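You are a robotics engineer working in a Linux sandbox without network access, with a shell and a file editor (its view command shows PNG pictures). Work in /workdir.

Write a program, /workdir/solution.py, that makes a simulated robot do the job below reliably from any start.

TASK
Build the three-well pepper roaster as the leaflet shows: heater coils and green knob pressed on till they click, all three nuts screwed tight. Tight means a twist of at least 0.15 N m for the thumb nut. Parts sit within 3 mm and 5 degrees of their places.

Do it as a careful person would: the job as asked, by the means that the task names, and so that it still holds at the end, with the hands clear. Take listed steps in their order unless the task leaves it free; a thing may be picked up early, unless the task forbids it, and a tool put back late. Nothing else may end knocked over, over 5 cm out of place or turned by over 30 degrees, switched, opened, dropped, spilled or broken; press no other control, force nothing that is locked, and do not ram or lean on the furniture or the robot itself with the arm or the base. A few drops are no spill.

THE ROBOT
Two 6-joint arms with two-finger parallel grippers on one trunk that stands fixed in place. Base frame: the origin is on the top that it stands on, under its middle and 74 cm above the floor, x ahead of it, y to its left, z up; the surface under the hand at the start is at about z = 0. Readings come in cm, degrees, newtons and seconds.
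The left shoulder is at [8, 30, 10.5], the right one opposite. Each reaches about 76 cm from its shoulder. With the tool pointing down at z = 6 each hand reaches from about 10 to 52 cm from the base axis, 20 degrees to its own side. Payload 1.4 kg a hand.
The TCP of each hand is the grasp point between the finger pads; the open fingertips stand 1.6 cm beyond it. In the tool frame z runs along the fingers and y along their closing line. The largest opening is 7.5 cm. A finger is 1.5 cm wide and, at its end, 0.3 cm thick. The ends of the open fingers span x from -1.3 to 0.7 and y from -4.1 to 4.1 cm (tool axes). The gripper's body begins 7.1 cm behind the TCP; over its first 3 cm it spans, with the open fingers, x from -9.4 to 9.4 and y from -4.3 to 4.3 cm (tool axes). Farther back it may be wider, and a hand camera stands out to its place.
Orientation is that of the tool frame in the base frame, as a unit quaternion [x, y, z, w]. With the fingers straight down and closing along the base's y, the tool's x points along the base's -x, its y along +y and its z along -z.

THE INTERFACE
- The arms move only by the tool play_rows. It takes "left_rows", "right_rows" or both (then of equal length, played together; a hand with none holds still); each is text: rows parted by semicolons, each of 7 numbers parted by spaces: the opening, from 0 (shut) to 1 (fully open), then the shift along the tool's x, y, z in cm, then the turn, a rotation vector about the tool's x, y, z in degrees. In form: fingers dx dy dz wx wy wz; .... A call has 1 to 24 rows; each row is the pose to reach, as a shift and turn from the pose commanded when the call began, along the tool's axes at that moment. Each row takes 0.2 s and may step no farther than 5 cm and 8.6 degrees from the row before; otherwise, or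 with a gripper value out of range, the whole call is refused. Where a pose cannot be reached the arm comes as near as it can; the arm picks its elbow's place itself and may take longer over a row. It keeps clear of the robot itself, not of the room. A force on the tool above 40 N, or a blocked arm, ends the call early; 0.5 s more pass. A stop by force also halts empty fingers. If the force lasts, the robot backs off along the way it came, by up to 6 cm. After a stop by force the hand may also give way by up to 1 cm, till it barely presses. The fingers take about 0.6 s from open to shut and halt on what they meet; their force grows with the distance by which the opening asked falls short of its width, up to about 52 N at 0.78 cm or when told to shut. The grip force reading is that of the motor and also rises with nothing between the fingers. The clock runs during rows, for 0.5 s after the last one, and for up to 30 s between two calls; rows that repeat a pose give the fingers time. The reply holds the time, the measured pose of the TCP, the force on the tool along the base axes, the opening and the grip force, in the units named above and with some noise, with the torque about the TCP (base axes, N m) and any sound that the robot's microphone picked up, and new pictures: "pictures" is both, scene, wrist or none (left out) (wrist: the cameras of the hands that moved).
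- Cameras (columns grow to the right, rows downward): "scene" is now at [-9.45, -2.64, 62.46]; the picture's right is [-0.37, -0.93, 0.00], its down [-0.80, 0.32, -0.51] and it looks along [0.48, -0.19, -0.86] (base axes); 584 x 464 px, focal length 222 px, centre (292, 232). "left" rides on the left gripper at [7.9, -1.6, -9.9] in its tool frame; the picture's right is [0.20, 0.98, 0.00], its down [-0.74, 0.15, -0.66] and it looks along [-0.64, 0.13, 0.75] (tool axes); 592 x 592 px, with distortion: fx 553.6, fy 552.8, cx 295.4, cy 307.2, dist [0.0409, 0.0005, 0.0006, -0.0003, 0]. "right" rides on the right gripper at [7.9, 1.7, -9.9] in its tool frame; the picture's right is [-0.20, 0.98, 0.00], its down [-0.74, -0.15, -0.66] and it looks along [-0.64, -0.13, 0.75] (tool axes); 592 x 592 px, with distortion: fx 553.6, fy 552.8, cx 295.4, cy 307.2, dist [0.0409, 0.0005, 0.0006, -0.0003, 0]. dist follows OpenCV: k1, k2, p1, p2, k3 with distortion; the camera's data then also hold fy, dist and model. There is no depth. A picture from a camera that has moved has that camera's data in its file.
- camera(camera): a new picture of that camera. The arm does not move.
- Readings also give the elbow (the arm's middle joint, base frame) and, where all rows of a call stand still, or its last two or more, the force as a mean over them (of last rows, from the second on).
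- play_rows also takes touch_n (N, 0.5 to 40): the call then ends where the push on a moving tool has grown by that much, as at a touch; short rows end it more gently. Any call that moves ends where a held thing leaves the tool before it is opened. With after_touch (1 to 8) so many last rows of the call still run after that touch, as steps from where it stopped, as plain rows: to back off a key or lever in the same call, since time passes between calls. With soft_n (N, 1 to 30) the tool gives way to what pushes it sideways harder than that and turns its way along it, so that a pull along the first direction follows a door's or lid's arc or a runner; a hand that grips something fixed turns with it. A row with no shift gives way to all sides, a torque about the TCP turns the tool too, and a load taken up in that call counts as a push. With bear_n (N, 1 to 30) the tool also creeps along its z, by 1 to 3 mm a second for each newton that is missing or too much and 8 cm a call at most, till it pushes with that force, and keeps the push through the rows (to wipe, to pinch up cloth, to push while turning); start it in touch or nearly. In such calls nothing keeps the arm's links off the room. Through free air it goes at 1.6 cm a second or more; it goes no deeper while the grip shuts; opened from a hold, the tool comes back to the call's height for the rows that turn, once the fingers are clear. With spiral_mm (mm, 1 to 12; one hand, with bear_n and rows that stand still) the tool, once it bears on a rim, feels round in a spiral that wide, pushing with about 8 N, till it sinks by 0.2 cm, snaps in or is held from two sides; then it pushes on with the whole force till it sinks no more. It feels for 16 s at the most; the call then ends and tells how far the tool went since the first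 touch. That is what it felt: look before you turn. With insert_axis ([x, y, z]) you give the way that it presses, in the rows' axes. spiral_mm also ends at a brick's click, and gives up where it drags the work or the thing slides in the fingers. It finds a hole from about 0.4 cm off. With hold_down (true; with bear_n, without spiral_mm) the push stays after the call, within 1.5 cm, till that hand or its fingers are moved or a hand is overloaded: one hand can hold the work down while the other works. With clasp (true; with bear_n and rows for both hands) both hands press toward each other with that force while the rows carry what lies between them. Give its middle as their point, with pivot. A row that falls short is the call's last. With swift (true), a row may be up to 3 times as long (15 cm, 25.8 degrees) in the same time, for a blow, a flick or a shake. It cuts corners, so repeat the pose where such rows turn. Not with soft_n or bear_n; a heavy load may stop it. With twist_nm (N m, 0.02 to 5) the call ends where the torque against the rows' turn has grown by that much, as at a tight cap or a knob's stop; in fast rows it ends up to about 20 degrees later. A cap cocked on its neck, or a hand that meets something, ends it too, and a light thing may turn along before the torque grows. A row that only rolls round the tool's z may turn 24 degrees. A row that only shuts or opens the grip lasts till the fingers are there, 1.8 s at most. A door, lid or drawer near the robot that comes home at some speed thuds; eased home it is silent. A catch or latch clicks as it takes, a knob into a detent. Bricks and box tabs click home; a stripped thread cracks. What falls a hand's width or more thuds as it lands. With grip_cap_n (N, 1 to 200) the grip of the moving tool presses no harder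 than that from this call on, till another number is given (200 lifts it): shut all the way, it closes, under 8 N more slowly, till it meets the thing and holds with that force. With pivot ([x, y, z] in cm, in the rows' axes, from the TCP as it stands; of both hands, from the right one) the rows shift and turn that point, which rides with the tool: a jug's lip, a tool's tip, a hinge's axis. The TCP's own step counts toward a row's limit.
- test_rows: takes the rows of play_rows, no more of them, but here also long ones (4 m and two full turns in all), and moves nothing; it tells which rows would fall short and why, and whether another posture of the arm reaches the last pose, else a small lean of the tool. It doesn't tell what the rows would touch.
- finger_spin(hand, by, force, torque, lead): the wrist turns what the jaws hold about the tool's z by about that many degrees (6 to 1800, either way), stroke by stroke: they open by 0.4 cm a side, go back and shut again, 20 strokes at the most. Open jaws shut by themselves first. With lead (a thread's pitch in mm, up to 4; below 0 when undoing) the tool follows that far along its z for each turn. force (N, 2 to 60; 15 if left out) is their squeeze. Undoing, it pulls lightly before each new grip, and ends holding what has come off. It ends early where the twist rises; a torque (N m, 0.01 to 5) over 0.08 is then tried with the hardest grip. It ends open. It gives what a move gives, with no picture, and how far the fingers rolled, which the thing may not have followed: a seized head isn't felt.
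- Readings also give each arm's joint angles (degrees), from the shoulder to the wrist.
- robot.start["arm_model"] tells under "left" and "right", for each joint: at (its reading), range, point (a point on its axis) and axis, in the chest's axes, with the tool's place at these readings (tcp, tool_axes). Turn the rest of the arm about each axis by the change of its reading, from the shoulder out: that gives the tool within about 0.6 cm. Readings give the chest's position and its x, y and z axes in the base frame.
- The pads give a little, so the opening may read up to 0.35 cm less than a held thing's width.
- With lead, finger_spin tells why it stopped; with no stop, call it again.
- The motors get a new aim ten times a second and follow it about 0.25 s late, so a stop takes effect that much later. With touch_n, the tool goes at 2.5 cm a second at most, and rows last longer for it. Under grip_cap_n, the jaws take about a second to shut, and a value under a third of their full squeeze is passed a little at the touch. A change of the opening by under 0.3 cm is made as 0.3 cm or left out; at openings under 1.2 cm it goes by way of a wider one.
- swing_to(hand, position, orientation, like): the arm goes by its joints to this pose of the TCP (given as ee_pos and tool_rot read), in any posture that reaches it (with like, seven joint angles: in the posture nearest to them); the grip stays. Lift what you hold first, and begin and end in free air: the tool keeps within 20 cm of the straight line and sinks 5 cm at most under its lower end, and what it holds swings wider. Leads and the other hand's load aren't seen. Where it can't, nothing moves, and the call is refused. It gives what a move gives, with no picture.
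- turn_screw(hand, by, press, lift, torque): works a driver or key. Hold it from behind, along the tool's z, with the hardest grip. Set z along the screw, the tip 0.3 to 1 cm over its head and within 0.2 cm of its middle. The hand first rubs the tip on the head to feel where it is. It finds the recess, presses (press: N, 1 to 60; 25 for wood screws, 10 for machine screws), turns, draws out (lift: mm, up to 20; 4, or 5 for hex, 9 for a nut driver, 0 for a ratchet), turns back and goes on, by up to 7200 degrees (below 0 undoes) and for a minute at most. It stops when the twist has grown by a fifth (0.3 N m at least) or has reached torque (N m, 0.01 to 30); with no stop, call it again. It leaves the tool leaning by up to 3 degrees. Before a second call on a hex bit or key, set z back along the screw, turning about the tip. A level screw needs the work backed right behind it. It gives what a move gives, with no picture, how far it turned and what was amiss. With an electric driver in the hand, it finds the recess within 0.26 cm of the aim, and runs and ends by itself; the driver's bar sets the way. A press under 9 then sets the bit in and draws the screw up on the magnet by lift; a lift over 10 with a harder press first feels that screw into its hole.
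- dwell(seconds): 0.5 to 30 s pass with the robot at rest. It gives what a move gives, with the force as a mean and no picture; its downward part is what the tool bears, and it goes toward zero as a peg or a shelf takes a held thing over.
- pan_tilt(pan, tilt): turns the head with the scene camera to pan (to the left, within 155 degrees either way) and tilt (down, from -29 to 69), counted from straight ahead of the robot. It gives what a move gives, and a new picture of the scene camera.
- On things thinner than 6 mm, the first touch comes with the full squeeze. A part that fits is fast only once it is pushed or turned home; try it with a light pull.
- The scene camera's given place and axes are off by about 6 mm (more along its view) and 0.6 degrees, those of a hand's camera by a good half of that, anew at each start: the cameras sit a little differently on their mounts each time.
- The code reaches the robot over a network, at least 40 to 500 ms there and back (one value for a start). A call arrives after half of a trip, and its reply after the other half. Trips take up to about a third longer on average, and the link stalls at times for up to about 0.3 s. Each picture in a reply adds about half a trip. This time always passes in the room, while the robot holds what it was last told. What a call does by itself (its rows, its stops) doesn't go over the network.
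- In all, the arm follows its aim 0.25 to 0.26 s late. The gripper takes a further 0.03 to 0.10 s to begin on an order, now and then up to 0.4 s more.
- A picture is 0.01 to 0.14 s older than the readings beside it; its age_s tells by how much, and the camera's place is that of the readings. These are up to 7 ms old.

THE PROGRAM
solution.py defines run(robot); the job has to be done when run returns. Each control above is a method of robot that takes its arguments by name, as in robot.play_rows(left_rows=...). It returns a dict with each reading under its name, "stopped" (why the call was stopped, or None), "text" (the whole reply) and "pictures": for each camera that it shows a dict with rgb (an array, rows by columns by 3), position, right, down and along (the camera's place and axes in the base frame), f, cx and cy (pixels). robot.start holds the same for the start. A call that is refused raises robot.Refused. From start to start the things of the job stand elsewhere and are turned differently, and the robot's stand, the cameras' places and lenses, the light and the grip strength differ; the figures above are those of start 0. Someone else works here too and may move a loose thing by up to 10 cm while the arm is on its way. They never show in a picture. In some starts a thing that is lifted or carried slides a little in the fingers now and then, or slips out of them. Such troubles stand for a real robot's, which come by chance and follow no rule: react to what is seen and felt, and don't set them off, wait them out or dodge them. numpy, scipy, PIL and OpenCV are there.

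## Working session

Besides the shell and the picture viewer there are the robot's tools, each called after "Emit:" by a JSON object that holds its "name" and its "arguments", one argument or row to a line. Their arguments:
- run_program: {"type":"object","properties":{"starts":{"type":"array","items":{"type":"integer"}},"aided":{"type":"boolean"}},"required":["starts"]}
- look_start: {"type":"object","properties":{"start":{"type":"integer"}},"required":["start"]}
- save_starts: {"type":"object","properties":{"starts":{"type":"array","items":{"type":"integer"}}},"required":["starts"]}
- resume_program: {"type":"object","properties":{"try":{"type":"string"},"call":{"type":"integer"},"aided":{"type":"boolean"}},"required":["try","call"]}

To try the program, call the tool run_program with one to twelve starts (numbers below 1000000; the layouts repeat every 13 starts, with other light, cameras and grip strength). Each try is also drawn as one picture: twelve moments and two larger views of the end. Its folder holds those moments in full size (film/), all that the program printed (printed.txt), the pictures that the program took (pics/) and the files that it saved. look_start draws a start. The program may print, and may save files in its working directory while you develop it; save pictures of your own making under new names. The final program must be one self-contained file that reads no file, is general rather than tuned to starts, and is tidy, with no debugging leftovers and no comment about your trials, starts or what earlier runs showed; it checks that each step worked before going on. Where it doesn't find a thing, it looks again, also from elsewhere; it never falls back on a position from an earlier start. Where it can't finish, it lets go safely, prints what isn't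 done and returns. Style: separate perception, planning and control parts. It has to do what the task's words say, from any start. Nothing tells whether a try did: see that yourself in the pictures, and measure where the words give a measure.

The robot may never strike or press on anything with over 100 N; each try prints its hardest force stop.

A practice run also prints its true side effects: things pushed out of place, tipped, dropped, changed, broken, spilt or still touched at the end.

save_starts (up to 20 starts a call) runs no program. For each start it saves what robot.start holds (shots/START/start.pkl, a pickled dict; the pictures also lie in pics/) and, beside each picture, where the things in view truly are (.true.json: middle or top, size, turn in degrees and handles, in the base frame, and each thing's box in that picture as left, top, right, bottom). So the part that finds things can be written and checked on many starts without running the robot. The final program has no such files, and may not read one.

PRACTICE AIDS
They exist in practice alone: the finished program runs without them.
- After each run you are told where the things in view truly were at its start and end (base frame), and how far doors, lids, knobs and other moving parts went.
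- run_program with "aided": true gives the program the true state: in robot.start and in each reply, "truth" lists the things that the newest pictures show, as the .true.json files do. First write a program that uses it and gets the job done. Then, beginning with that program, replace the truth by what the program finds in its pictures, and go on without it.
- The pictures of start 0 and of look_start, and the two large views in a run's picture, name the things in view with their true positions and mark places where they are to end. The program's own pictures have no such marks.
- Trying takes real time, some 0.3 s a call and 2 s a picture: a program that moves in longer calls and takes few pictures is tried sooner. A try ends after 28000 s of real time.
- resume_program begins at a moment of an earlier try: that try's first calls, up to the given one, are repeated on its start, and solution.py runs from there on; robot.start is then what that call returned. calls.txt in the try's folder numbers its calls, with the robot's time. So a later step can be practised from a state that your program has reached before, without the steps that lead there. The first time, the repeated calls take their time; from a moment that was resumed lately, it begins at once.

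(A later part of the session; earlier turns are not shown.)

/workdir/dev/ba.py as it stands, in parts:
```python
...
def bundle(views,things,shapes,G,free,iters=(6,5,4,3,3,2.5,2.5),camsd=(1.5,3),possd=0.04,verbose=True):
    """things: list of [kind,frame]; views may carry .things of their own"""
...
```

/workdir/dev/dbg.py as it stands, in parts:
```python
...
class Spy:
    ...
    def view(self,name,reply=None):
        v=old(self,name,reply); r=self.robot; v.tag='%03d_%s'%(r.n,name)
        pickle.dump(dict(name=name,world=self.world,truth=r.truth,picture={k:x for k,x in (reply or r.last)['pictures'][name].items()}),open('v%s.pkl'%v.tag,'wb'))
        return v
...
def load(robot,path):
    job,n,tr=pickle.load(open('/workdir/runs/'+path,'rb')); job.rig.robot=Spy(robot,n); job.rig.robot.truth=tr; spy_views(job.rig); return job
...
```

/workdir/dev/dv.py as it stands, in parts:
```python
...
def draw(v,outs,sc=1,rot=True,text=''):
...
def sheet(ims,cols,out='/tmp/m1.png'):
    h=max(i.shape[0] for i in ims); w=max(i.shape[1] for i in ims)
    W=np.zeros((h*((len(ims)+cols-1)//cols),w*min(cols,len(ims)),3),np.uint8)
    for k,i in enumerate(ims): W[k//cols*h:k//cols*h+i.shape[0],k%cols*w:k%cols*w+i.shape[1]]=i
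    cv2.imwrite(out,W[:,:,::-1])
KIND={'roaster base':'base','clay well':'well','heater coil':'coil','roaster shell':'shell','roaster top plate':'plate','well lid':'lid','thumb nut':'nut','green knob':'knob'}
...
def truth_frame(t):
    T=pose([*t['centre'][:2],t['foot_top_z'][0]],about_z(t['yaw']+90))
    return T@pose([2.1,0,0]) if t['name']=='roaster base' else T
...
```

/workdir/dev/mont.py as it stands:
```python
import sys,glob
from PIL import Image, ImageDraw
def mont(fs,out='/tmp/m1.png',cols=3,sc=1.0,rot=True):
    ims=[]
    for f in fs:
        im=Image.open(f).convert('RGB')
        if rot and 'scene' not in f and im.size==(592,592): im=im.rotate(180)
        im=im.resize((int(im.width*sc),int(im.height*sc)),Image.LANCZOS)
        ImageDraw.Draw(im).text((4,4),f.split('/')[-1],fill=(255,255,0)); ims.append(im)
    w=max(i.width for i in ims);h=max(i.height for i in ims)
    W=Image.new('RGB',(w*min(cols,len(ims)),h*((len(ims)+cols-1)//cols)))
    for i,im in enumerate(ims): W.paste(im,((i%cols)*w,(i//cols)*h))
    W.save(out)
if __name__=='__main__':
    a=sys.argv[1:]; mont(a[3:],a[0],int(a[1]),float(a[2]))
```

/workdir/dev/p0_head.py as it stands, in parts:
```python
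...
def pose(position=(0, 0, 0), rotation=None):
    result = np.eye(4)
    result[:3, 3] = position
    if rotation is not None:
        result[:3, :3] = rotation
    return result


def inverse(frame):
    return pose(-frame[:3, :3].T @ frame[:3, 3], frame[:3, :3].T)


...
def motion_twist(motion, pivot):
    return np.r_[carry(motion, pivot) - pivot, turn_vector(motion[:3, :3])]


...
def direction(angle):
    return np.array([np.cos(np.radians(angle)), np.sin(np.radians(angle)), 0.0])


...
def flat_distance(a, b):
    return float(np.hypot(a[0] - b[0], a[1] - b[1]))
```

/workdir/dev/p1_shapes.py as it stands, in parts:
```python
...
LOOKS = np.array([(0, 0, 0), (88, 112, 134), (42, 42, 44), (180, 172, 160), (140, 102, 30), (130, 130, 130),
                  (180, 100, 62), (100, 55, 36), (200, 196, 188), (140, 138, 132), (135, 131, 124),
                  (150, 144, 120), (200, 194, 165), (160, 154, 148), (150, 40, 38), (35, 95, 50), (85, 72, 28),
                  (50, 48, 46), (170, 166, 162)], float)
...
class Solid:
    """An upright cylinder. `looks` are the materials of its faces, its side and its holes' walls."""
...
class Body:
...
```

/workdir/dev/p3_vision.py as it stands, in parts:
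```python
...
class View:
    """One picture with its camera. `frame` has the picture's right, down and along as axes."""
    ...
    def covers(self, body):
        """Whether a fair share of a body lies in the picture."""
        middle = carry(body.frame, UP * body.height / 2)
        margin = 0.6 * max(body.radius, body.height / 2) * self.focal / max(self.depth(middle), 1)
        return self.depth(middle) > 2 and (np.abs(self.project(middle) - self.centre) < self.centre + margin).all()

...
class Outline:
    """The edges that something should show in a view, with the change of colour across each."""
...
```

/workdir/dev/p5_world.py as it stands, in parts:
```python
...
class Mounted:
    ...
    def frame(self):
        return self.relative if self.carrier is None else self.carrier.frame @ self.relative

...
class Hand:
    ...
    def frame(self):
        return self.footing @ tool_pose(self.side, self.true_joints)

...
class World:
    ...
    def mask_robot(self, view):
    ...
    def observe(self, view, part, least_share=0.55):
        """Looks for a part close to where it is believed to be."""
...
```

Emit:
{"name": "run_program", "arguments": {
  "starts": [1,4],
  "aided": true
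}}

```text
start 1: the program ran to its end; ended at 103 s after 27 calls; force stops 0; side effects: none; picture: runs/010_start1/film.png
truly, at the start (base frame, cm): roaster base middle [28.4, -15.0, 7.8], turned -90.0 degrees; clay well middle [42.5, 1.4, 5.6], turned -103.0 degrees; clay well middle [43.6, 11.3, 5.6], turned -101.0 degrees; clay well middle [38.6, 20.8, 5.6], turned -77.0 degrees; roaster shell middle [38.5, -40.3, 5.6], turned -109.0 degrees; roaster top plate middle [18.6, -54.0, 1.4], turned -68.0 degrees; well lid middle [14.7, 1.0, 1.6], turned -125.0 degrees; well lid middle [19.0, 11.0, 1.6], turned -99.0 degrees; well lid middle [10.8, 11.4, 1.6], turned -91.0 degrees; heater coil middle [28.4, 2.2, 3.7], turned -82.0 degrees; heater coil middle [31.4, 12.1, 3.7], turned -91.0 degrees; heater coil middle [29.2, 23.5, 3.7], turned -90.0 degrees; thumb nut middle [12.8, -16.1, 0.7], turned -78.0 degrees; thumb nut middle [13.9, -28.8, 0.7], turned -118.0 degrees; thumb nut middle [22.3, -33.5, 0.7], turned -109.0 degrees; green knob middle [13.5, -8.2, 0.9], turned -83.0 degrees
truly, at the end (base frame, cm): roaster base middle [28.4, -15.0, 7.8], turned -90.0 degrees; clay well middle [42.5, 1.4, 5.6], turned -103.0 degrees; clay well middle [43.6, 11.3, 5.6], turned -101.0 degrees; clay well middle [38.6, 20.8, 5.6], turned -77.0 degrees; roaster shell middle [38.5, -40.3, 5.6], turned -109.0 degrees; roaster top plate middle [18.6, -54.0, 1.4], turned -68.0 degrees; well lid middle [14.7, 1.0, 1.6], turned -125.0 degrees; well lid middle [19.0, 11.0, 1.6], turned -99.0 degrees; well lid middle [10.8, 11.4, 1.6], turned -91.0 degrees; heater coil middle [28.4, 2.2, 3.7], turned -82.0 degrees; heater coil middle [31.4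, 12.1, 3.7], turned -91.0 degrees; heater coil middle [29.2, 23.5, 3.7], turned -90.0 degrees; thumb nut middle [12.8, -16.1, 0.7], turned -78.0 degrees; thumb nut middle [13.9, -28.8, 0.7], turned -118.0 degrees; thumb nut middle [22.3, -33.5, 0.7], turned -109.0 degrees; green knob middle [13.5, -8.2, 0.9], turned -83.0 degrees
  filled nut [ 12.8 -16.1]
  filled nut [ 13.9 -28.8]
  filled nut [ 22.3 -33.5]
[] (np.float64(48.49514869077838), 50.0, np.float64(-79.7886082485077))
CHECKPOINT survey call 6 t 17.7
007_left [ 0.23  0.    0.05  0.38 -0.26  0.94]  base 0.79 shell 0.86 well 0.85 coil 0.67
008_left [ 0.06 -0.32  0.08 -0.4  -0.16  0.1 ]  base 0.79 shell 0.86 well 0.93 coil 0.00! coil 0.00! nut 0.77 nut 0.87
009_left [-0.13 -0.49  0.14 -0.92  0.03 -0.41]  well 0.88 well 0.92 coil 0.62 coil 0.59
010_left [-0.   -0.08  0.11 -0.45  0.07  0.31]  well 0.92 well 0.82 coil 0.66 coil 0.56
011_left [ 0.02 -0.08  0.09 -0.17  0.   -0.19]  coil 0.65 well 0.92 coil 0.49!
012_left [-0.04 -0.09  0.03 -0.3   0.07 -0.17]  coil 0.60 well 0.98
no view left lid (35, 45)
no view left lid (65, 80)
no view left lid (35, 45)
014_left [ 0.18  0.16  0.05  0.17 -0.43  0.04]  lid 0.84 lid 0.53! lid 0.82
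left [array([ 0.04,  0.15,  0.57, -1.81, -0.07,  1.27]), array([ 0.03, -0.  ,  0.01,  0.52,  0.46,  0.06]), array([ 0.16,  0.  ,  0.01, -0.02,  0.19,  0.1 ])] [ 0.08  0.02  0.29  0.13 -0.7  -0.  ] set()
017_right [ 0.64 -0.62  0.   -0.06  1.18 -4.03]  base 0.84 shell 0.78 well 0.92 nut 0.88
no view right base (65, 80)
018_right [ 0.2   0.81  0.06  0.55 -0.28  0.77]  shell 0.77 plate 0.78
019_right [ 0.13  0.09 -0.06  1.21  0.06  0.04]  shell 0.66 plate 0.86 nut 0.07!
020_right [ 0.08  0.13 -0.13  0.56 -0.2   0.17]  plate 0.75
021_right [ 0.17  0.11  0.06  0.25 -0.52 -0.01]  plate 0.81
no view right nut (35, 45)
no view right nut (65, 80)
no view right knob (35, 45)
023_right [ 0. -0.  0.  0.  0.  0.]  knob 0.34! coil 0.09! lid 0.47! lid 0.20! lid 0.00!
024_right [ 0.19 -0.1  -0.   -0.18 -0.21 -0.25]  base 0.79 well 0.86 well 0.58! coil 0.62 coil 0.00! nut 0.66 knob 0.47!
025_right [ 0.06 -0.09  0.05  0.05 -0.23 -0.41]  base 0.75 well 0.00! coil 0.59 coil 0.44! lid 0.45! nut 0.53! knob 0.22!
right [array([ 0.03,  0.24, -0.08,  1.  ,  1.33,  3.78]), array([0.1 , 0.05, 0.03, 0.31, 0.38, 0.2 ]), array([ 0.09,  0.23, -0.  ,  0.02,  0.17,  0.04])] [ 0.63 -0.18 -0.02  0.31 -0.97 -0.01] set()
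CHECKPOINT end call 27 t 103.0

start 4: the program ran to its end; ended at 108 s after 27 calls; force stops 0; side effects: none; picture: runs/010_start4/film.png
truly, at the start (base frame, cm): roaster base middle [30.0, 5.5, 7.8], turned -88.0 degrees; clay well middle [40.5, 22.3, 5.6], turned -86.0 degrees; clay well middle [38.0, 32.6, 5.6], turned -94.0 degrees; clay well middle [39.9, 43.9, 5.6], turned -70.0 degrees; roaster shell middle [40.5, -20.7, 5.6], turned -70.0 degrees; roaster top plate middle [27.5, -36.8, 1.4], turned -72.0 degrees; well lid middle [6.5, 12.6, 1.6], turned -66.0 degrees; well lid middle [20.4, 32.9, 1.6], turned -109.0 degrees; well lid middle [13.6, 41.5, 1.6], turned -91.0 degrees; heater coil middle [30.9, 21.1, 3.7], turned -97.0 degrees; heater coil middle [29.4, 30.8, 3.7], turned -92.0 degrees; thumb nut middle [13.5, 3.3, 0.7], turned -85.0 degrees; thumb nut middle [14.2, -3.5, 0.7], turned -116.0 degrees; thumb nut middle [12.1, -16.0, 0.7], turned -117.0 degrees; green knob middle [14.7, 14.5, 0.9], turned -103.0 degrees; leaflet middle [63.1, 15.9, 13.3], turned -85.0 degrees
truly, at the end (base frame, cm): roaster base middle [30.0, 5.5, 7.8], turned -88.0 degrees; clay well middle [40.5, 22.3, 5.6], turned -86.0 degrees; clay well middle [38.0, 32.6, 5.6], turned -94.0 degrees; clay well middle [39.9, 43.9, 5.6], turned -70.0 degrees; roaster shell middle [40.5, -20.7, 5.6], turned -70.0 degrees; roaster top plate middle [27.5, -36.8, 1.4], turned -72.0 degrees; well lid middle [6.5, 12.6, 1.6], turned -66.0 degrees; well lid middle [20.4, 32.9, 1.6], turned -109.0 degrees; well lid middle [13.6, 41.5, 1.6], turned -91.0 degrees; heater coil middle [30.9, 21.1, 3.7], turned -97.0 degrees; heater coil middle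 [29.4, 30.8, 3.7], turned -92.0 degrees; heater coil middle [29.6, 44.4, 3.7], turned -91.0 degrees; thumb nut middle [13.5, 3.3, 0.7], turned -85.0 degrees; thumb nut middle [14.2, -3.5, 0.7], turned -116.0 degrees; thumb nut middle [12.1, -16.0, 0.7], turned -117.0 degrees; green knob middle [14.7, 14.5, 0.9], turned -103.0 degrees
  filled lid [13.6 41.5]
  filled coil [30.9 21.1]
  filled coil [29.6 44.4]
  filled nut [13.5  3.3]
  filled nut [14.2 -3.5]
  filled nut [ 12.1 -16. ]
[] (np.float64(50.153738214802765), np.float64(64.04855827215772), -75.0)
CHECKPOINT survey call 6 t 18.9
007_left [0.21 0.93 0.11 0.11 0.39 1.08]  base 0.78 shell 0.78 well 0.91 well 0.00! coil 0.73
008_left [ 0.06  0.09 -0.09  0.11  0.25 -0.13]  base 0.80 well 0.93 well 0.74 coil 0.52! coil 0.54! knob 0.63
009_left [ 0.   -0.13  0.01 -0.38  0.02 -0.29]  well 0.91 well 0.89 well 0.91 coil 0.52! coil 0.50! coil 0.00!
010_left [ 0.02 -0.16  0.02 -0.17 -0.06 -0.22]  well 0.92 base 0.52! well 0.84 well 0.95 coil 0.52! coil 0.58 coil 0.05! lid 0.00!
011_left [ 0.06 -0.25  0.03 -0.25 -0.16 -0.15]  coil 0.49! well 0.99 well 0.83 well 0.81 coil 0.57 coil 0.64 lid 0.44!
012_left [ 0.02 -0.15  0.09 -0.28 -0.15 -0.11]  coil 0.51! well 0.80 well 0.00! coil 0.59 coil 0.60 lid 0.73 lid 0.63!
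no view left lid (35, 45)
013_left [ 0.04  0.22 -0.08  0.46 -0.18  0.04]  lid 0.82 knob 0.32!
no view left lid (35, 45)
no view left lid (65, 80)
left [array([-0.83, -0.11, -0.16,  1.35, -0.23, -0.25]), array([ 0.07,  0.02, -0.01,  0.18,  0.56,  0.03]), array([ 0.12,  0.16, -0.  ,  0.01,  0.06,  0.01])] [ 0.47  0.53 -0.08 -0.2  -0.37  0.05] set()
015_right [ 0.5   0.29  0.17 -0.86  0.71 -0.65]  base 0.81 well 0.77 well 0.79 well 0.73 coil 0.70 coil 0.64 coil 0.53! lid 0.57
016_right [-0.08 -0.    0.06  0.   -0.06 -0.13]  base 0.85 shell 0.60 well 0.93 well 0.83 coil 0.59 nut 0.67 knob 0.50!
017_right [-0.07  0.27  0.08  0.8  -0.06  0.07]  shell 0.75 plate 0.84
018_right [-0.2   0.35  0.03  0.29 -0.    0.48]  shell 0.72 plate 0.84
019_right [ 0.06  0.09 -0.11  0.24 -0.42 -0.24]  plate 0.77
020_right [-0.01  0.12 -0.04  0.23 -0.17 -0.07]  plate 0.82
no view right nut (35, 45)
no view right nut (65, 80)
no view right knob (35, 45)
023_right [-0.  0. -0.  0.  0.  0.]  knob 0.32! lid 0.49!
024_right [ 0.05 -0.08 -0.2  -0.75 -0.28 -0.03]  base 0.79 well 0.90 well 0.00! well 0.00! coil 0.76 coil 0.73 coil 0.68 lid 0.00! lid 0.63 lid 0.43! nut 0.62 knob 0.37!
025_right [ 0.02  0.16 -0.03  0.28 -0.25  0.08]  base 0.76 coil 0.00! coil 0.50! coil 0.00! lid 0.65 lid 0.00! nut 0.53! knob 0.39!
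right [array([ 0.69, -0.01,  0.13, -0.06,  0.42,  1.97]), array([ 0.07,  0.03, -0.01,  0.22,  0.45, -0.01]), array([ 0.17, -0.  ,  0.  ,  0.06,  0.12, -0.01])] [ 0.45  0.22  0.02  0.08 -0.7   0.04] set()
CHECKPOINT end call 27 t 108.3
```

```bash
cd /workdir/runs; ls; tail -n 40 010_start1/printed.txt | cut -c1-250
```

```text
002_start1
003_start8
004_start8
005_start1
005_start8
006_start1
006_start8
007_start7
008_start0
009_start1
009_start4
010_start1
010_start4
  filled nut [ 12.8 -16.1]
  filled nut [ 13.9 -28.8]
  filled nut [ 22.3 -33.5]
[] (np.float64(48.49514869077838), 50.0, np.float64(-79.7886082485077))
CHECKPOINT survey call 6 t 17.7
007_left [ 0.23  0.    0.05  0.38 -0.26  0.94]  base 0.79 shell 0.86 well 0.85 coil 0.67
008_left [ 0.06 -0.32  0.08 -0.4  -0.16  0.1 ]  base 0.79 shell 0.86 well 0.93 coil 0.00! coil 0.00! nut 0.77 nut 0.87
009_left [-0.13 -0.49  0.14 -0.92  0.03 -0.41]  well 0.88 well 0.92 coil 0.62 coil 0.59
010_left [-0.   -0.08  0.11 -0.45  0.07  0.31]  well 0.92 well 0.82 coil 0.66 coil 0.56
011_left [ 0.02 -0.08  0.09 -0.17  0.   -0.19]  coil 0.65 well 0.92 coil 0.49!
012_left [-0.04 -0.09  0.03 -0.3   0.07 -0.17]  coil 0.60 well 0.98
no view left lid (35, 45)
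no view left lid (65, 80)
no view left lid (35, 45)
014_left [ 0.18  0.16  0.05  0.17 -0.43  0.04]  lid 0.84 lid 0.53! lid 0.82
left [array([ 0.04,  0.15,  0.57, -1.81, -0.07,  1.27]), array([ 0.03, -0.  ,  0.01,  0.52,  0.46,  0.06]), array([ 0.16,  0.  ,  0.01, -0.02,  0.19,  0.1 ])] [ 0.08  0.02  0.29  0.13 -0.7  -0.  ] set()
017_right [ 0.64 -0.62  0.   -0.06  1.18 -4.03]  base 0.84 shell 0.78 well 0.92 nut 0.88
no view right base (65, 80)
018_right [ 0.2   0.81  0.06  0.55 -0.28  0.77]  shell 0.77 plate 0.78
019_right [ 0.13  0.09 -0.06  1.21  0.06  0.04]  shell 0.66 plate 0.86 nut 0.07!
020_right [ 0.08  0.13 -0.13  0.56 -0.2   0.17]  plate 0.75
021_right [ 0.17  0.11  0.06  0.25 -0.52 -0.01]  plate 0.81
no view right nut (35, 45)
no view right nut (65, 80)
no view right knob (35, 45)
023_right [ 0. -0.  0.  0.  0.  0.]  knob 0.34! coil 0.09! lid 0.47! lid 0.20! lid 0.00!
024_right [ 0.19 -0.1  -0.   -0.18 -0.21 -0.25]  base 0.79 well 0.86 well 0.58! coil 0.62 coil 0.00! nut 0.66 knob 0.47!
025_right [ 0.06 -0.09  0.05  0.05 -0.23 -0.41]  base 0.75 well 0.00! coil 0.59 coil 0.44! lid 0.45! nut 0.53! knob 0.22!
right [array([ 0.03,  0.24, -0.08,  1.  ,  1.33,  3.78]), array([0.1 , 0.05, 0.03, 0.31, 0.38, 0.2 ]), array([ 0.09,  0.23, -0.  ,  0.02,  0.17,  0.04])] [ 0.63 -0.18 -0.02  0.31 -0.97 -0.01] set()
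CHECKPOINT end call 27 t 103.0
```

```bash
cd /workdir/runs; python ../dev/mont.py /tmp/m1.png 3 0.9 010_start1/o011_left.jpg 010_start1/o014_left.jpg 010_start1/o023_right.jpg 010_start1/o025_right.jpg 010_start4/o024_right.jpg 010_start4/o020_right.jpg; sed -i "s/if rot and 'scene' not in f and/if rot and 'scene' not in f and not f.endswith('jpg') and/" ../dev/mont.py;  python ../dev/mont.py /tmp/m1.png 3 0.9 010_start1/o011_left.jpg 010_start1/o014_left.jpg 010_start1/o023_right.jpg 010_start1/o025_right.jpg 010_start4/o024_right.jpg 010_start4/o020_right.jpg
```

```text
(no output)
```

View /tmp/m1.png

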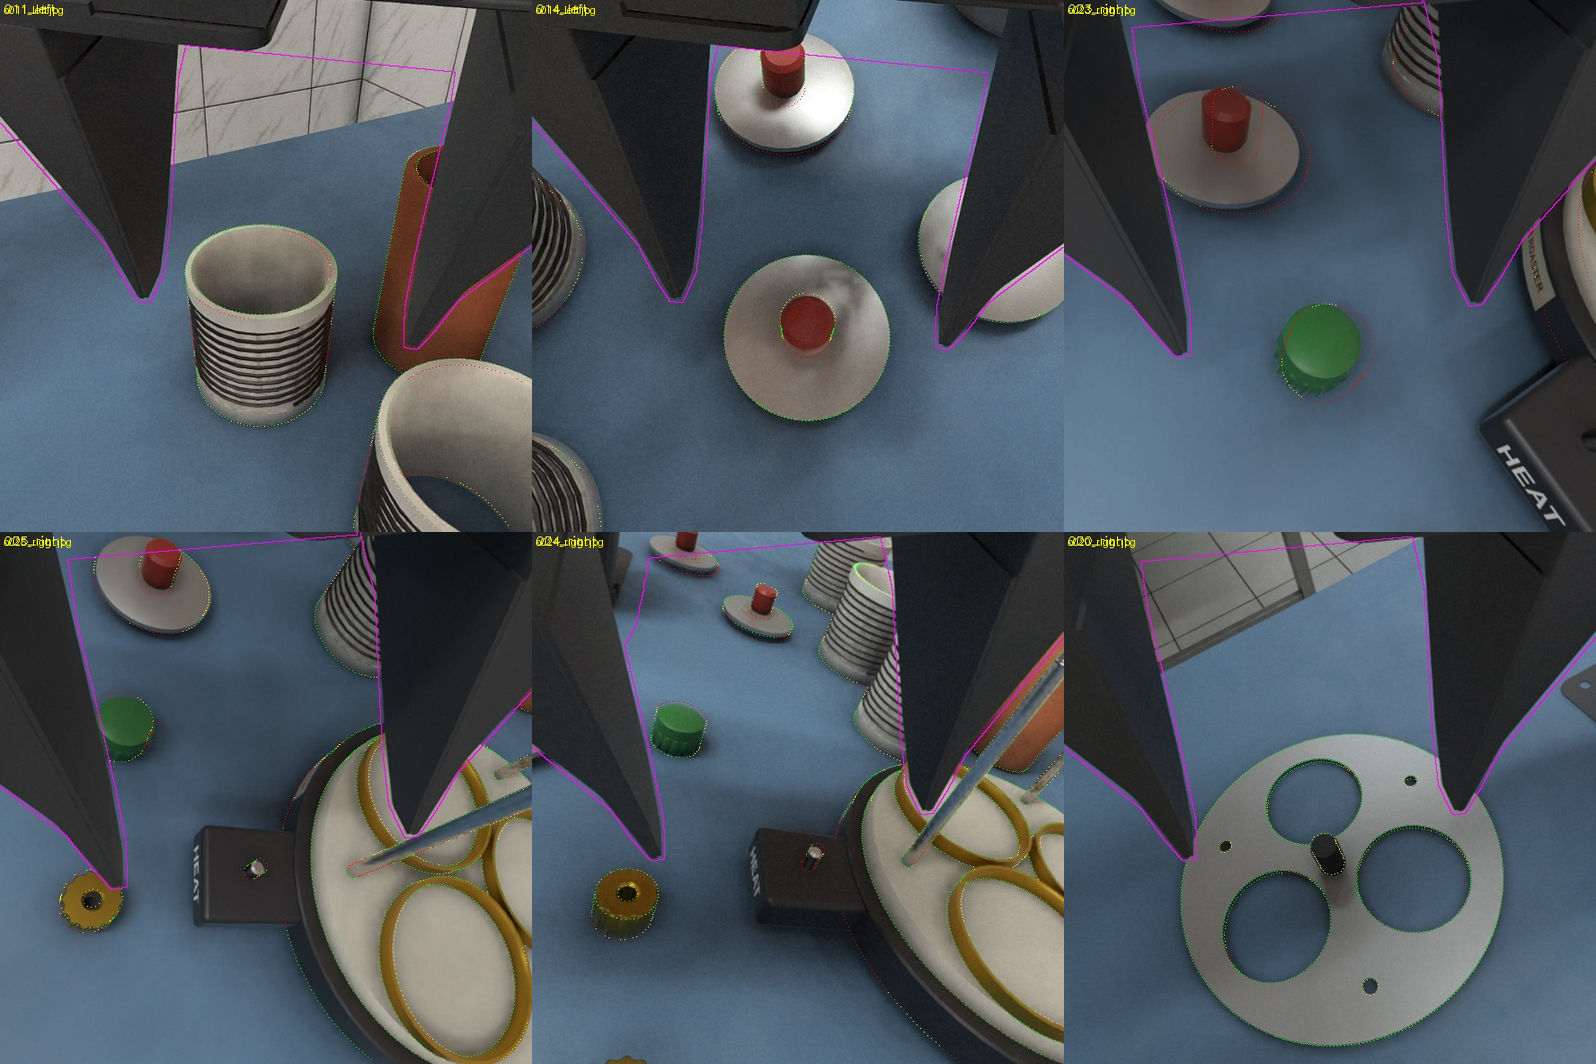

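```bash
cd /workdir/runs; python - <<'EOF'
import cv2,numpy as np
def c(f,x,y,w,s):
    im=cv2.imread(f)[::-1,::-1]; return cv2.resize(im[y:y+w,x:x+w],(s,s),interpolation=cv2.INTER_CUBIC)
P='010_start1/pics/';Q='010_start4/pics/'
a=[c(P+'011_left.png',160,235,260,520),c(Q+'011_left.png',140,200,300,520),c(P+'023_right.png',80,70,200,520),c(P+'023_right.png',220,320,140,520),c(Q+'024_right.png',50,350,120,520),c(Q+'024_right.png',230,300,150,520)]
g=lambda i:(255*(i/255.)**.75).astype(np.uint8)
cv2.imwrite('/tmp/m1.png',g(np.vstack([np.hstack(a[:3]),np.hstack(a[3:])])))
EOF
```

```text
[ WARN:0@0.041] global loadsave.cpp:275 findDecoder imread_('010_start4/pics/011_left.png'): can't open/read file: check file path/integrity
Traceback (most recent call last):
  File "<stdin>", line 5, in <module>
  File "<stdin>", line 3, in c
TypeError: 'NoneType' object is not subscriptable
```

View /tmp/m1.png

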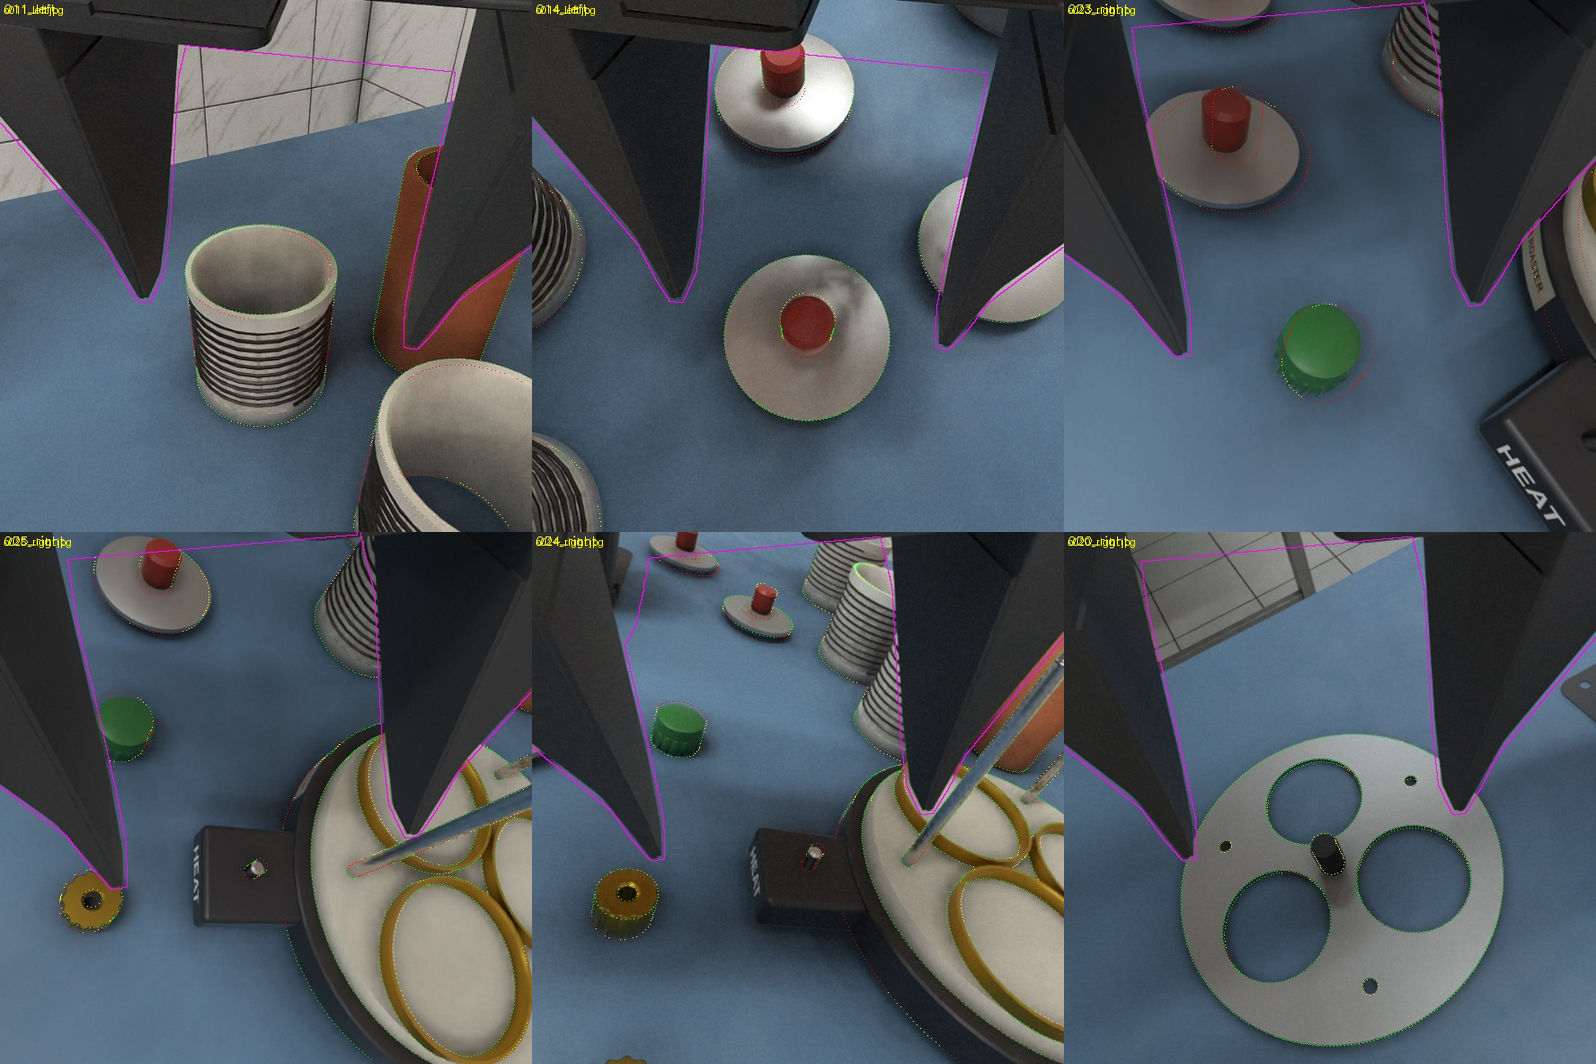

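```bash
cd /workdir/dev; cat >> dv.py <<'EOF'
def lv(run,tag):
    d=pickle.load(open(glob.glob(f'/workdir/runs/{run}/v{tag}*.pkl')[0],'rb')); return d
def crop(run,tag,x,y,w,s=480):
    im=np.ascontiguousarray(np.asarray(lv(run,tag)['picture']['rgb'])[::-1,::-1]); return (255*(cv2.resize(im[y:y+w,x:x+w],(s,s),interpolation=cv2.INTER_CUBIC)/255.)**.75).astype(np.uint8)
EOF
python - <<'EOF'
from dv import *
P='010_start1';Q='010_start4'
sheet([crop(P,'011',160,235,260),crop(Q,'011',140,170,300),crop(P,'023',80,70,200),crop(P,'023',220,320,140),crop(Q,'024',50,350,120),crop(Q,'024',230,300,150)],3)
EOF
```

```text
(no output)
```

View /tmp/m1.png

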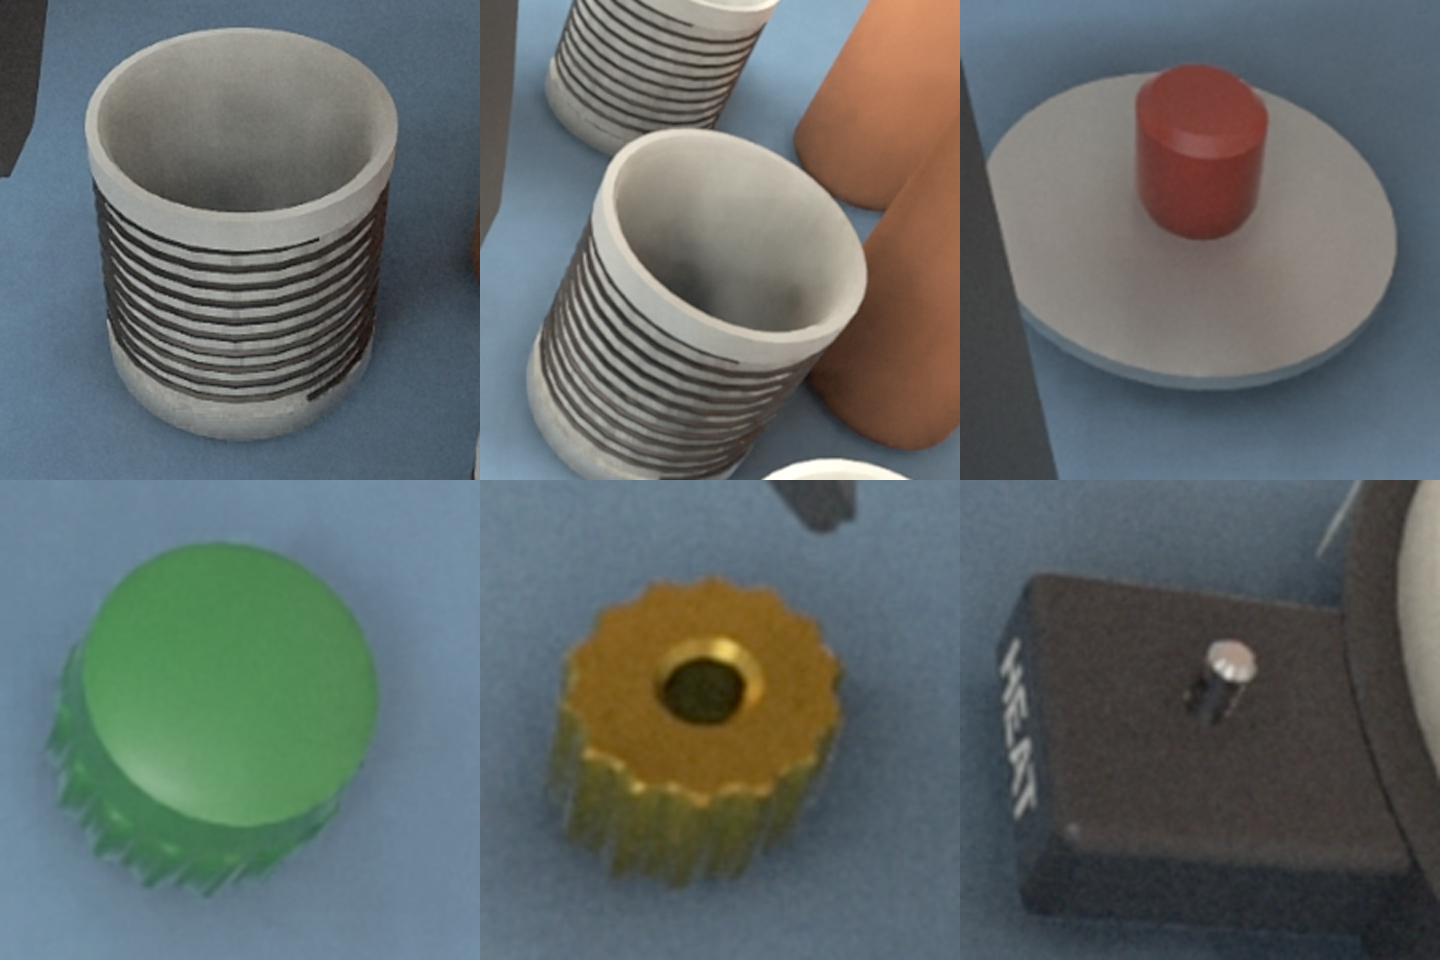

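```bash
cd /workdir/dev; cat > g8a.py <<'EOF'
from dv import *
out={}
for run in ('010_start1','010_start4'):
    L=[]
    for f in sorted(glob.glob(f'../runs/{run}/v*.pkl')):
        d=pickle.load(open(f,'rb'))
        if d['name']=='scene':
            tr=d['truth']; continue
        if '/v000' in f: continue
        W=d['world']; v=W.view(d['name'],d['picture']); W.mask_robot(v)
        for p in sorted(W.parts,key=lambda p:p.kind not in('base','plate','well')):
            if p.known and v.covers(p.body): W.observe(v,p,0.45)
        L.append((dict(d['picture'],rgb=v.rgb),v.frame,v.hidden,f[-14:-4]))
    job=pickle.load(open(f'../runs/{run}/ck_end.pkl','rb'))[0]
    tr=tr['things'] if isinstance(tr,dict) else tr
    TT=[]
    for p in job.world.parts:
        F=min([truth_frame(t) for t in tr if KIND.get(t['name'])==p.kind],key=lambda F:flat_distance(F[:3,3],p.place)); print(p.kind,p.place-F[:3,3],end=' '); TT.append([p.kind,pose(F[:3,3],p.frame[:3,:3] if p.kind=='plate' else F[:3,:3])])
    out[run]=(L,TT)
pickle.dump(out,open('/tmp/g8.pkl','wb'))
EOF
python g8a.py; cat > g8.py <<'EOF'
from ba import *
LOOKS[COIL_RIM]=(165,161,152);LOOKS[COIL_SIDE]=(85,84,80);LOOKS[COIL_INSIDE]=(105,101,94);LOOKS[LID_FACE]=(125,120,116);LOOKS[PLATE_FACE]=(125,122,116);LOOKS[GREEN]=(50,105,58);LOOKS[RED]=(120,42,36);LOOKS[BRASS]=(115,85,25);LOOKS[BRASS_SIDE]=(62,54,22);LOOKS[CLAY]=(135,76,48);LOOKS[PLINTH]=(150,143,132)
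G=dict(d=4.6,ro=3.85,ri=3.6,zf=3.2,zr=3.85,rod=7.0,zd=2.4,rp=8.62,zp=2.92,rp2=8.42,zt=15.6,rr=0.29,R=9.38,z0=0.48,
 wr=2.98,wi=2.51,wh=11.2,w0=0.3,cr=3.5,ci=3.22,ch=7.4,c2=6.7,c1=1.0,c0=0.15,cf=3.5,cm=3.4,sr=9.03,si=8.7,sh=11.2,s1=1.45,s2=9.36,sw=0.46,pr=9.3,pt=0.3,ph=3.1,pd=4.6,prh=0.4,kr=0.7,kz=2.75,shaft=11.5,zs=3.35,sh_r=0.3,
 lr=3.05,l1=0.75,l2=1.0,l3=1.4,lk=0.9,l4=3.05,nr=1.1,nh=1.4,nb=0.33,gt=1.2,gh=1.7,gr=1.3,g1=1.2)
def shapes(G):
    s=[Solid(G['R'],G['z0'],G['zd'],BLACK),Solid(G['rp'],G['zd'],G['zp'],PLINTH),Solid(G['rp2'],G['zp'],G['zf'],PLINTH)]
    s+=[Solid(G['ro'],G['zf'],G['zr'],BRASS,at=G['d']*direction(a),bore=G['ri']) for a in (0,120,240)]
    s+=[Solid(G['rr'],G['zf'],G['zt'],STEEL,at=G['rod']*direction(a)) for a in (60,180,300)]
    s+=[Solid(2.4,0,2.2,BLACK,at=(-11.2,0),outlined=False),Solid(G['sh_r'],2.2,G['zs'],(COIL_RIM,BLACK,BLACK),at=(-G['shaft'],0))]
    return dict(base=s,
     well=[Solid(G['wr'],G['w0'],G['wh'],(CLAY,CLAY,CLAY_INSIDE),bore=G['wi']),Solid(2.7,0.2,1,CLAY_INSIDE,outlined=False)],
     coil=[Solid(G['cr'],G['c2'],G['ch'],COIL_RIM,bore=G['ci']),Solid(G['cf'],G['c0'],G['c1'],COIL_RIM,bore=3.25),Solid(G['cm'],G['c1'],G['c2'],COIL_SIDE,bore=3.25),Solid(3.3,0,7.0,(COIL_RIM,COIL_INSIDE,COIL_INSIDE),bore=3.1,outlined=False)],
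     shell=[Solid(G['sr'],0,G['sh'],(ENAMEL_RIM,ENAMEL,ENAMEL),bore=G['si'])]+[Solid(G['sr']+0.01,z,z+G['sw'],RED,bore=G['sr']-0.05) for z in (G['s1'],G['s2'])],
     plate=[Solid(G['pr'],0,G['pt'],(PLATE_FACE,SHADE,SHADE),holes=[(*(G['pd']*direction(a))[:2],G['ph']) for a in (0,120,240)]+[(*(G['rod']*direction(a))[:2],G['prh']) for a in (60,180,300)]),Solid(G['kr'],G['pt'],G['kz'],BLACK)],
     lid=[Solid(G['lr'],G['l1'],G['l2'],(LID_FACE,SHADE,SHADE)),Solid(G['lk'],G['l3'],G['l4'],RED),Solid(1.0,1.0,G['l3'],LID_FACE,outlined=False),Solid(2.3,0,0.8,SHADE,outlined=False)],
     nut=[Solid(G['nr'],0,G['nh'],(BRASS,BRASS_SIDE,SHADE),bore=G['nb'])],
     knob=[Solid(G['gt'],G['g1'],G['gh'],GREEN),Solid(G['gr'],0,G['g1'],GREEN)])
if __name__=='__main__':
  D=pickle.load(open('/tmp/g8.pkl','rb')); G0=dict(G)
  for run,(L,things) in D.items():
    vs=[]; G=dict(G0)
    for pic,F,hid,tag in L:
        v=View(pic); v.frame=F; v.read=F.copy(); v.hidden=hid; v.tag=tag; vs.append(v)
    bundle(vs,things,shapes,G,[k for k in G if k not in ('sh','wh','zt')],iters=(8,6,5,4,3,3,2.5),camsd=(0.8,1),verbose=False)
    S=shapes(G)
    ims=[draw(v,[Outline(v,[Body(k,T,S[k]) for k,T in things])]) for v in vs if v.tag[-9:-6] in('011','014','023') or v.tag[:3] in ('011','014','023')]
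    sheet(ims,3,'/tmp/%s.png'%run)
    print([(v.tag,motion_twist(v.frame@inverse(v.read),v.eye+15*v.frame[:3,2])[:3].round(1)) for v in vs])
EOF
python g8.py | sed 's/array//g'
```

```text
base [ 0.34 -0.3   0.  ] shell [ 0.28 -0.41 -0.  ] plate [ 0.15 -0.52  0.  ] well [ 0.49 -0.21 -0.  ] well [ 0.42 -0.29 -0.  ] well [ 0.45 -0.18  0.  ] coil [ 0.58 -0.06 -0.  ] coil [ 0.47 -0.25  0.  ] coil [ 0.45 -0.1   0.  ] lid [ 0.25 -0.24 -0.  ] lid [ 0.3  -0.26 -0.  ] lid [ 0.16 -0.17  0.  ] nut [ 0.23 -0.22 -0.  ] nut [ 0.11 -0.15  0.  ] nut [ 0.18 -0.29  0.  ] knob [ 0.13 -0.19 -0.  ] base [0.32 0.63 0.  ] shell [ 0.55  0.7  -0.  ] plate [0.69 0.54 0.  ] well [ 0.09  0.74 -0.  ] well [-0.    0.78 -0.  ] well [-0.11  0.79 -0.  ] coil [ 0.09  0.85 -0.  ] coil [0.09 0.74 0.  ] coil [-0.08  0.66  0.  ] lid [-0.    0.34  0.  ] lid [-0.1   0.71 -0.  ] lid [0. 0. 0.] nut [ 0.21  0.39 -0.  ] nut [0. 0. 0.] nut [0. 0. 0.] knob [ 0.15  0.62 -0.  ] {'d': (4.596, 0.011), 'ro': (3.842, 0.013), 'ri': (3.579, 0.014), 'zf': (3.291, 0.033), 'zr': (3.902, 0.034), 'rod': (6.987, 0.018), 'zd': (2.475, 0.039), 'rp': (8.597, 0.017), 'zp': (3.0, 0.058), 'rp2': (8.36, 0.026), 'rr': (0.284, 0.01), 'R': (9.33, 0.023), 'z0': (0.16, 0.089), 'wr': (2.987, 0.009), 'wi': (2.54, 0.013), 'w0': (0.355, 0.057), 'cr': (3.495, 0.01), 'ci': (3.18, 0.018), 'ch': (7.481, 0.035), 'c2': (6.672, 0.036), 'c1': (1.628, 0.042), 'c0': (0.232, 0.055), 'cf': (3.486, 0.015), 'cm': (3.477, 0.012), 'sr': (8.994, 0.02), 'si': (8.69, 0.021), 's1': (1.435, 0.031), 's2': (9.348, 0.024), 'sw': (0.476, 0.021), 'pr': (9.341, 0.036), 'pt': (0.421, 0.026), 'ph': (3.055, 0.016), 'pd': (4.603, 0.023), 'prh': (0.024, 0.3), 'kr': (0.786, 0.021), 'kz': (2.546, 0.132), 'shaft': (11.493, 0.051), 'zs': (3.17, 0.074), 'sh_r': (0.276, 0.025), 'lr':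 (3.058, 0.011), 'l1': (0.365, 0.097), 'l2': (1.162, 0.063), 'l3': (1.635, 0.094), 'lk': (0.88, 0.014), 'l4': (3.159, 0.082), 'nr': (1.092, 0.017), 'nh': (1.387, 0.06), 'nb': (0.333, 0.027), 'gt': (1.253, 0.021), 'gh': (1.791, 0.07), 'gr': (1.206, 0.044), 'g1': (1.43, 0.292)}
{np.str_('base0'): 0.5, np.str_('base1'): 0.96, np.str_('base10'): 0.91, np.str_('base2'): 0.83, np.str_('base3'): 0.85, np.str_('base4'): 0.84, np.str_('base5'): 0.85, np.str_('base6'): 0.41, np.str_('base7'): 0.33, np.str_('base8'): 0.38, np.str_('coil0'): 0.92, np.str_('coil1'): 0.72, np.str_('coil2'): 0.83, np.str_('knob0'): 0.87, np.str_('knob1'): 0.28, np.str_('lid0'): 0.51, np.str_('lid1'): 0.74, np.str_('nut0'): 0.73, np.str_('plate0'): 0.65, np.str_('plate1'): 0.91, np.str_('shell0'): 0.69, np.str_('shell1'): 0.76, np.str_('shell2'): 0.89, np.str_('well0'): 0.9}
[('base', ([0., 0.])), ('shell', ([0.01, 0.01])), ('plate', ([-0.  , -0.01])), ('well', ([-0.01, -0.01])), ('well', ([0.  , 0.02])), ('well', ([0.02, 0.02])), ('coil', ([0.03, 0.  ])), ('coil', ([0.01, 0.  ])), ('coil', ([-0.03, -0.01])), ('lid', ([-0.  , -0.03])), ('lid', ([ 0.01, -0.02])), ('lid', ([-0.  ,  0.01])), ('nut', ([-0.02,  0.  ])), ('nut', ([0., 0.])), ('nut', ([-0., -0.])), ('knob', ([0., 0.]))]
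[('v001_right', ([-0.8,  0.1,  0.2])), ('/v007_left', ([-0.6,  0.2,  0. ])), ('/v008_left', ([-0.5,  0.1,  0.1])), ('/v009_left', ([-0.6,  0.1,  0.1])), ('/v010_left', ([-0.6,  0.2,  0.2])), ('/v011_left', ([-0.6,  0.1,  0.1])), ('/v012_left', ([-0.6,  0.1,  0.1])), ('/v014_left', ([-0.5,  0.1,  0.1])), ('v017_right', ([-0.5,  0.2, -0.1])), ('v018_right', ([-0.3,  0.3, -0. ])), ('v019_right', ([-0.4,  0.3, -0. ])), ('v020_right', ([-0.3,  0.5,  0.1])), ('v021_right', ([-0.2,  0.5, -0. ])), ('v023_right', ([-0.2,  0.2,  0. ])), ('v024_right', ([-0.3,  0.2, -0. ])), ('v025_right', ([-0.3,  0.3,  0.1]))]
{'d': (4.595, 0.01), 'ro': (3.841, 0.011), 'ri': (3.574, 0.011), 'zf': (3.301, 0.032), 'zr': (3.884, 0.035), 'rod': (6.984, 0.014), 'zd': (2.494, 0.039), 'rp': (8.603, 0.014), 'zp': (2.974, 0.063), 'rp2': (8.407, 0.025), 'rr': (0.288, 0.008), 'R': (9.309, 0.02), 'z0': (0.166, 0.065), 'wr': (2.982, 0.008), 'wi': (2.528, 0.012), 'w0': (0.358, 0.046), 'cr': (3.522, 0.022), 'ci': (3.527, 0.022), 'ch': (7.587, 0.066), 'c2': (6.174, 0.044), 'c1': (1.579, 0.037), 'c0': (0.503, 0.071), 'cf': (3.495, 0.015), 'cm': (3.462, 0.012), 'sr': (9.031, 0.024), 'si': (8.725, 0.025), 's1': (1.445, 0.037), 's2': (9.374, 0.031), 'sw': (0.471, 0.028), 'pr': (9.325, 0.027), 'pt': (0.39, 0.029), 'ph': (3.069, 0.014), 'pd': (4.595, 0.02), 'prh': (0.344, 0.029), 'kr': (0.782, 0.023), 'kz': (2.532, 0.134), 'shaft': (11.488, 0.039), 'zs': (3.169, 0.08), 'sh_r': (0.282, 0.026), 'lr': (3.039, 0.016), 'l1': (0.172, 0.074), 'l2': (1.112, 0.05), 'l3': (1.615, 0.095), 'lk': (0.876, 0.013), 'l4': (3.11, 0.065), 'nr': (1.108, 0.017), 'nh': (1.409, 0.089), 'nb': (0.347, 0.042), 'gt': (1.236, 0.022), 'gh': (1.811, 0.068), 'gr': (1.284, 0.026), 'g1': (1.033, 0.239)}
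{np.str_('base0'): 0.52, np.str_('base1'): 0.94, np.str_('base10'): 0.91, np.str_('base2'): 0.89, np.str_('base3'): 0.88, np.str_('base4'): 0.81, np.str_('base5'): 0.88, np.str_('base6'): 0.34, np.str_('base7'): 0.37, np.str_('base8'): 0.36, np.str_('coil0'): 0.4, np.str_('coil1'): 0.53, np.str_('coil2'): 0.56, np.str_('knob0'): 0.88, np.str_('knob1'): 0.33, np.str_('lid0'): 0.63, np.str_('lid1'): 0.79, np.str_('nut0'): 0.63, np.str_('plate0'): 0.62, np.str_('plate1'): 0.93, np.str_('shell0'): 0.68, np.str_('shell1'): 0.72, np.str_('shell2'): 0.89, np.str_('well0'): 0.83}
[('base', ([0.03, 0.02])), ('shell', ([0.01, 0.03])), ('plate', ([ 0.01, -0.02])), ('well', ([-0.01, -0.04])), ('well', ([-0.  ,  0.01])), ('well', ([-0.01,  0.  ])), ('coil', ([ 0.02, -0.02])), ('coil', ([-0.02,  0.01])), ('coil', ([-0.,  0.])), ('lid', ([-0.01, -0.02])), ('lid', ([-0.02,  0.  ])), ('lid', ([ 0., -0.])), ('nut', ([-0.01, -0.  ])), ('nut', ([0.01, 0.01])), ('nut', ([0., 0.])), ('knob', ([0.01, 0.02]))]
[('v001_right', ([-0.2,  0. ,  0.4])), ('/v007_left', ([-0.4, -0.8, -0.1])), ('/v008_left', ([-0.6, -0.9, -0.1])), ('/v009_left', ([-0.5, -1. , -0. ])), ('/v010_left', ([-0.4, -1.1, -0. ])), ('/v011_left', ([-0.3, -0.8,  0. ])), ('/v012_left', ([-0.2, -0.6,  0.4])), ('/v013_left', ([-0.2, -0.4, -0. ])), ('v015_right', ([-0.7, -0.6, -0. ])), ('v016_right', ([-0.6, -0.6, -0. ])), ('v017_right', ([-0.8, -0.6,  0. ])), ('v018_right', ([-0.7, -0.6,  0. ])), ('v019_right', ([-0.7, -0.4,  0. ])), ('v020_right', ([-0.7, -0.5, -0.1])), ('v023_right', ([-0.2, -0.4, -0.1])), ('v024_right', ([-0.3, -0.4, -0. ])), ('v025_right', ([-0.3, -0.4,  0. ]))]
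```

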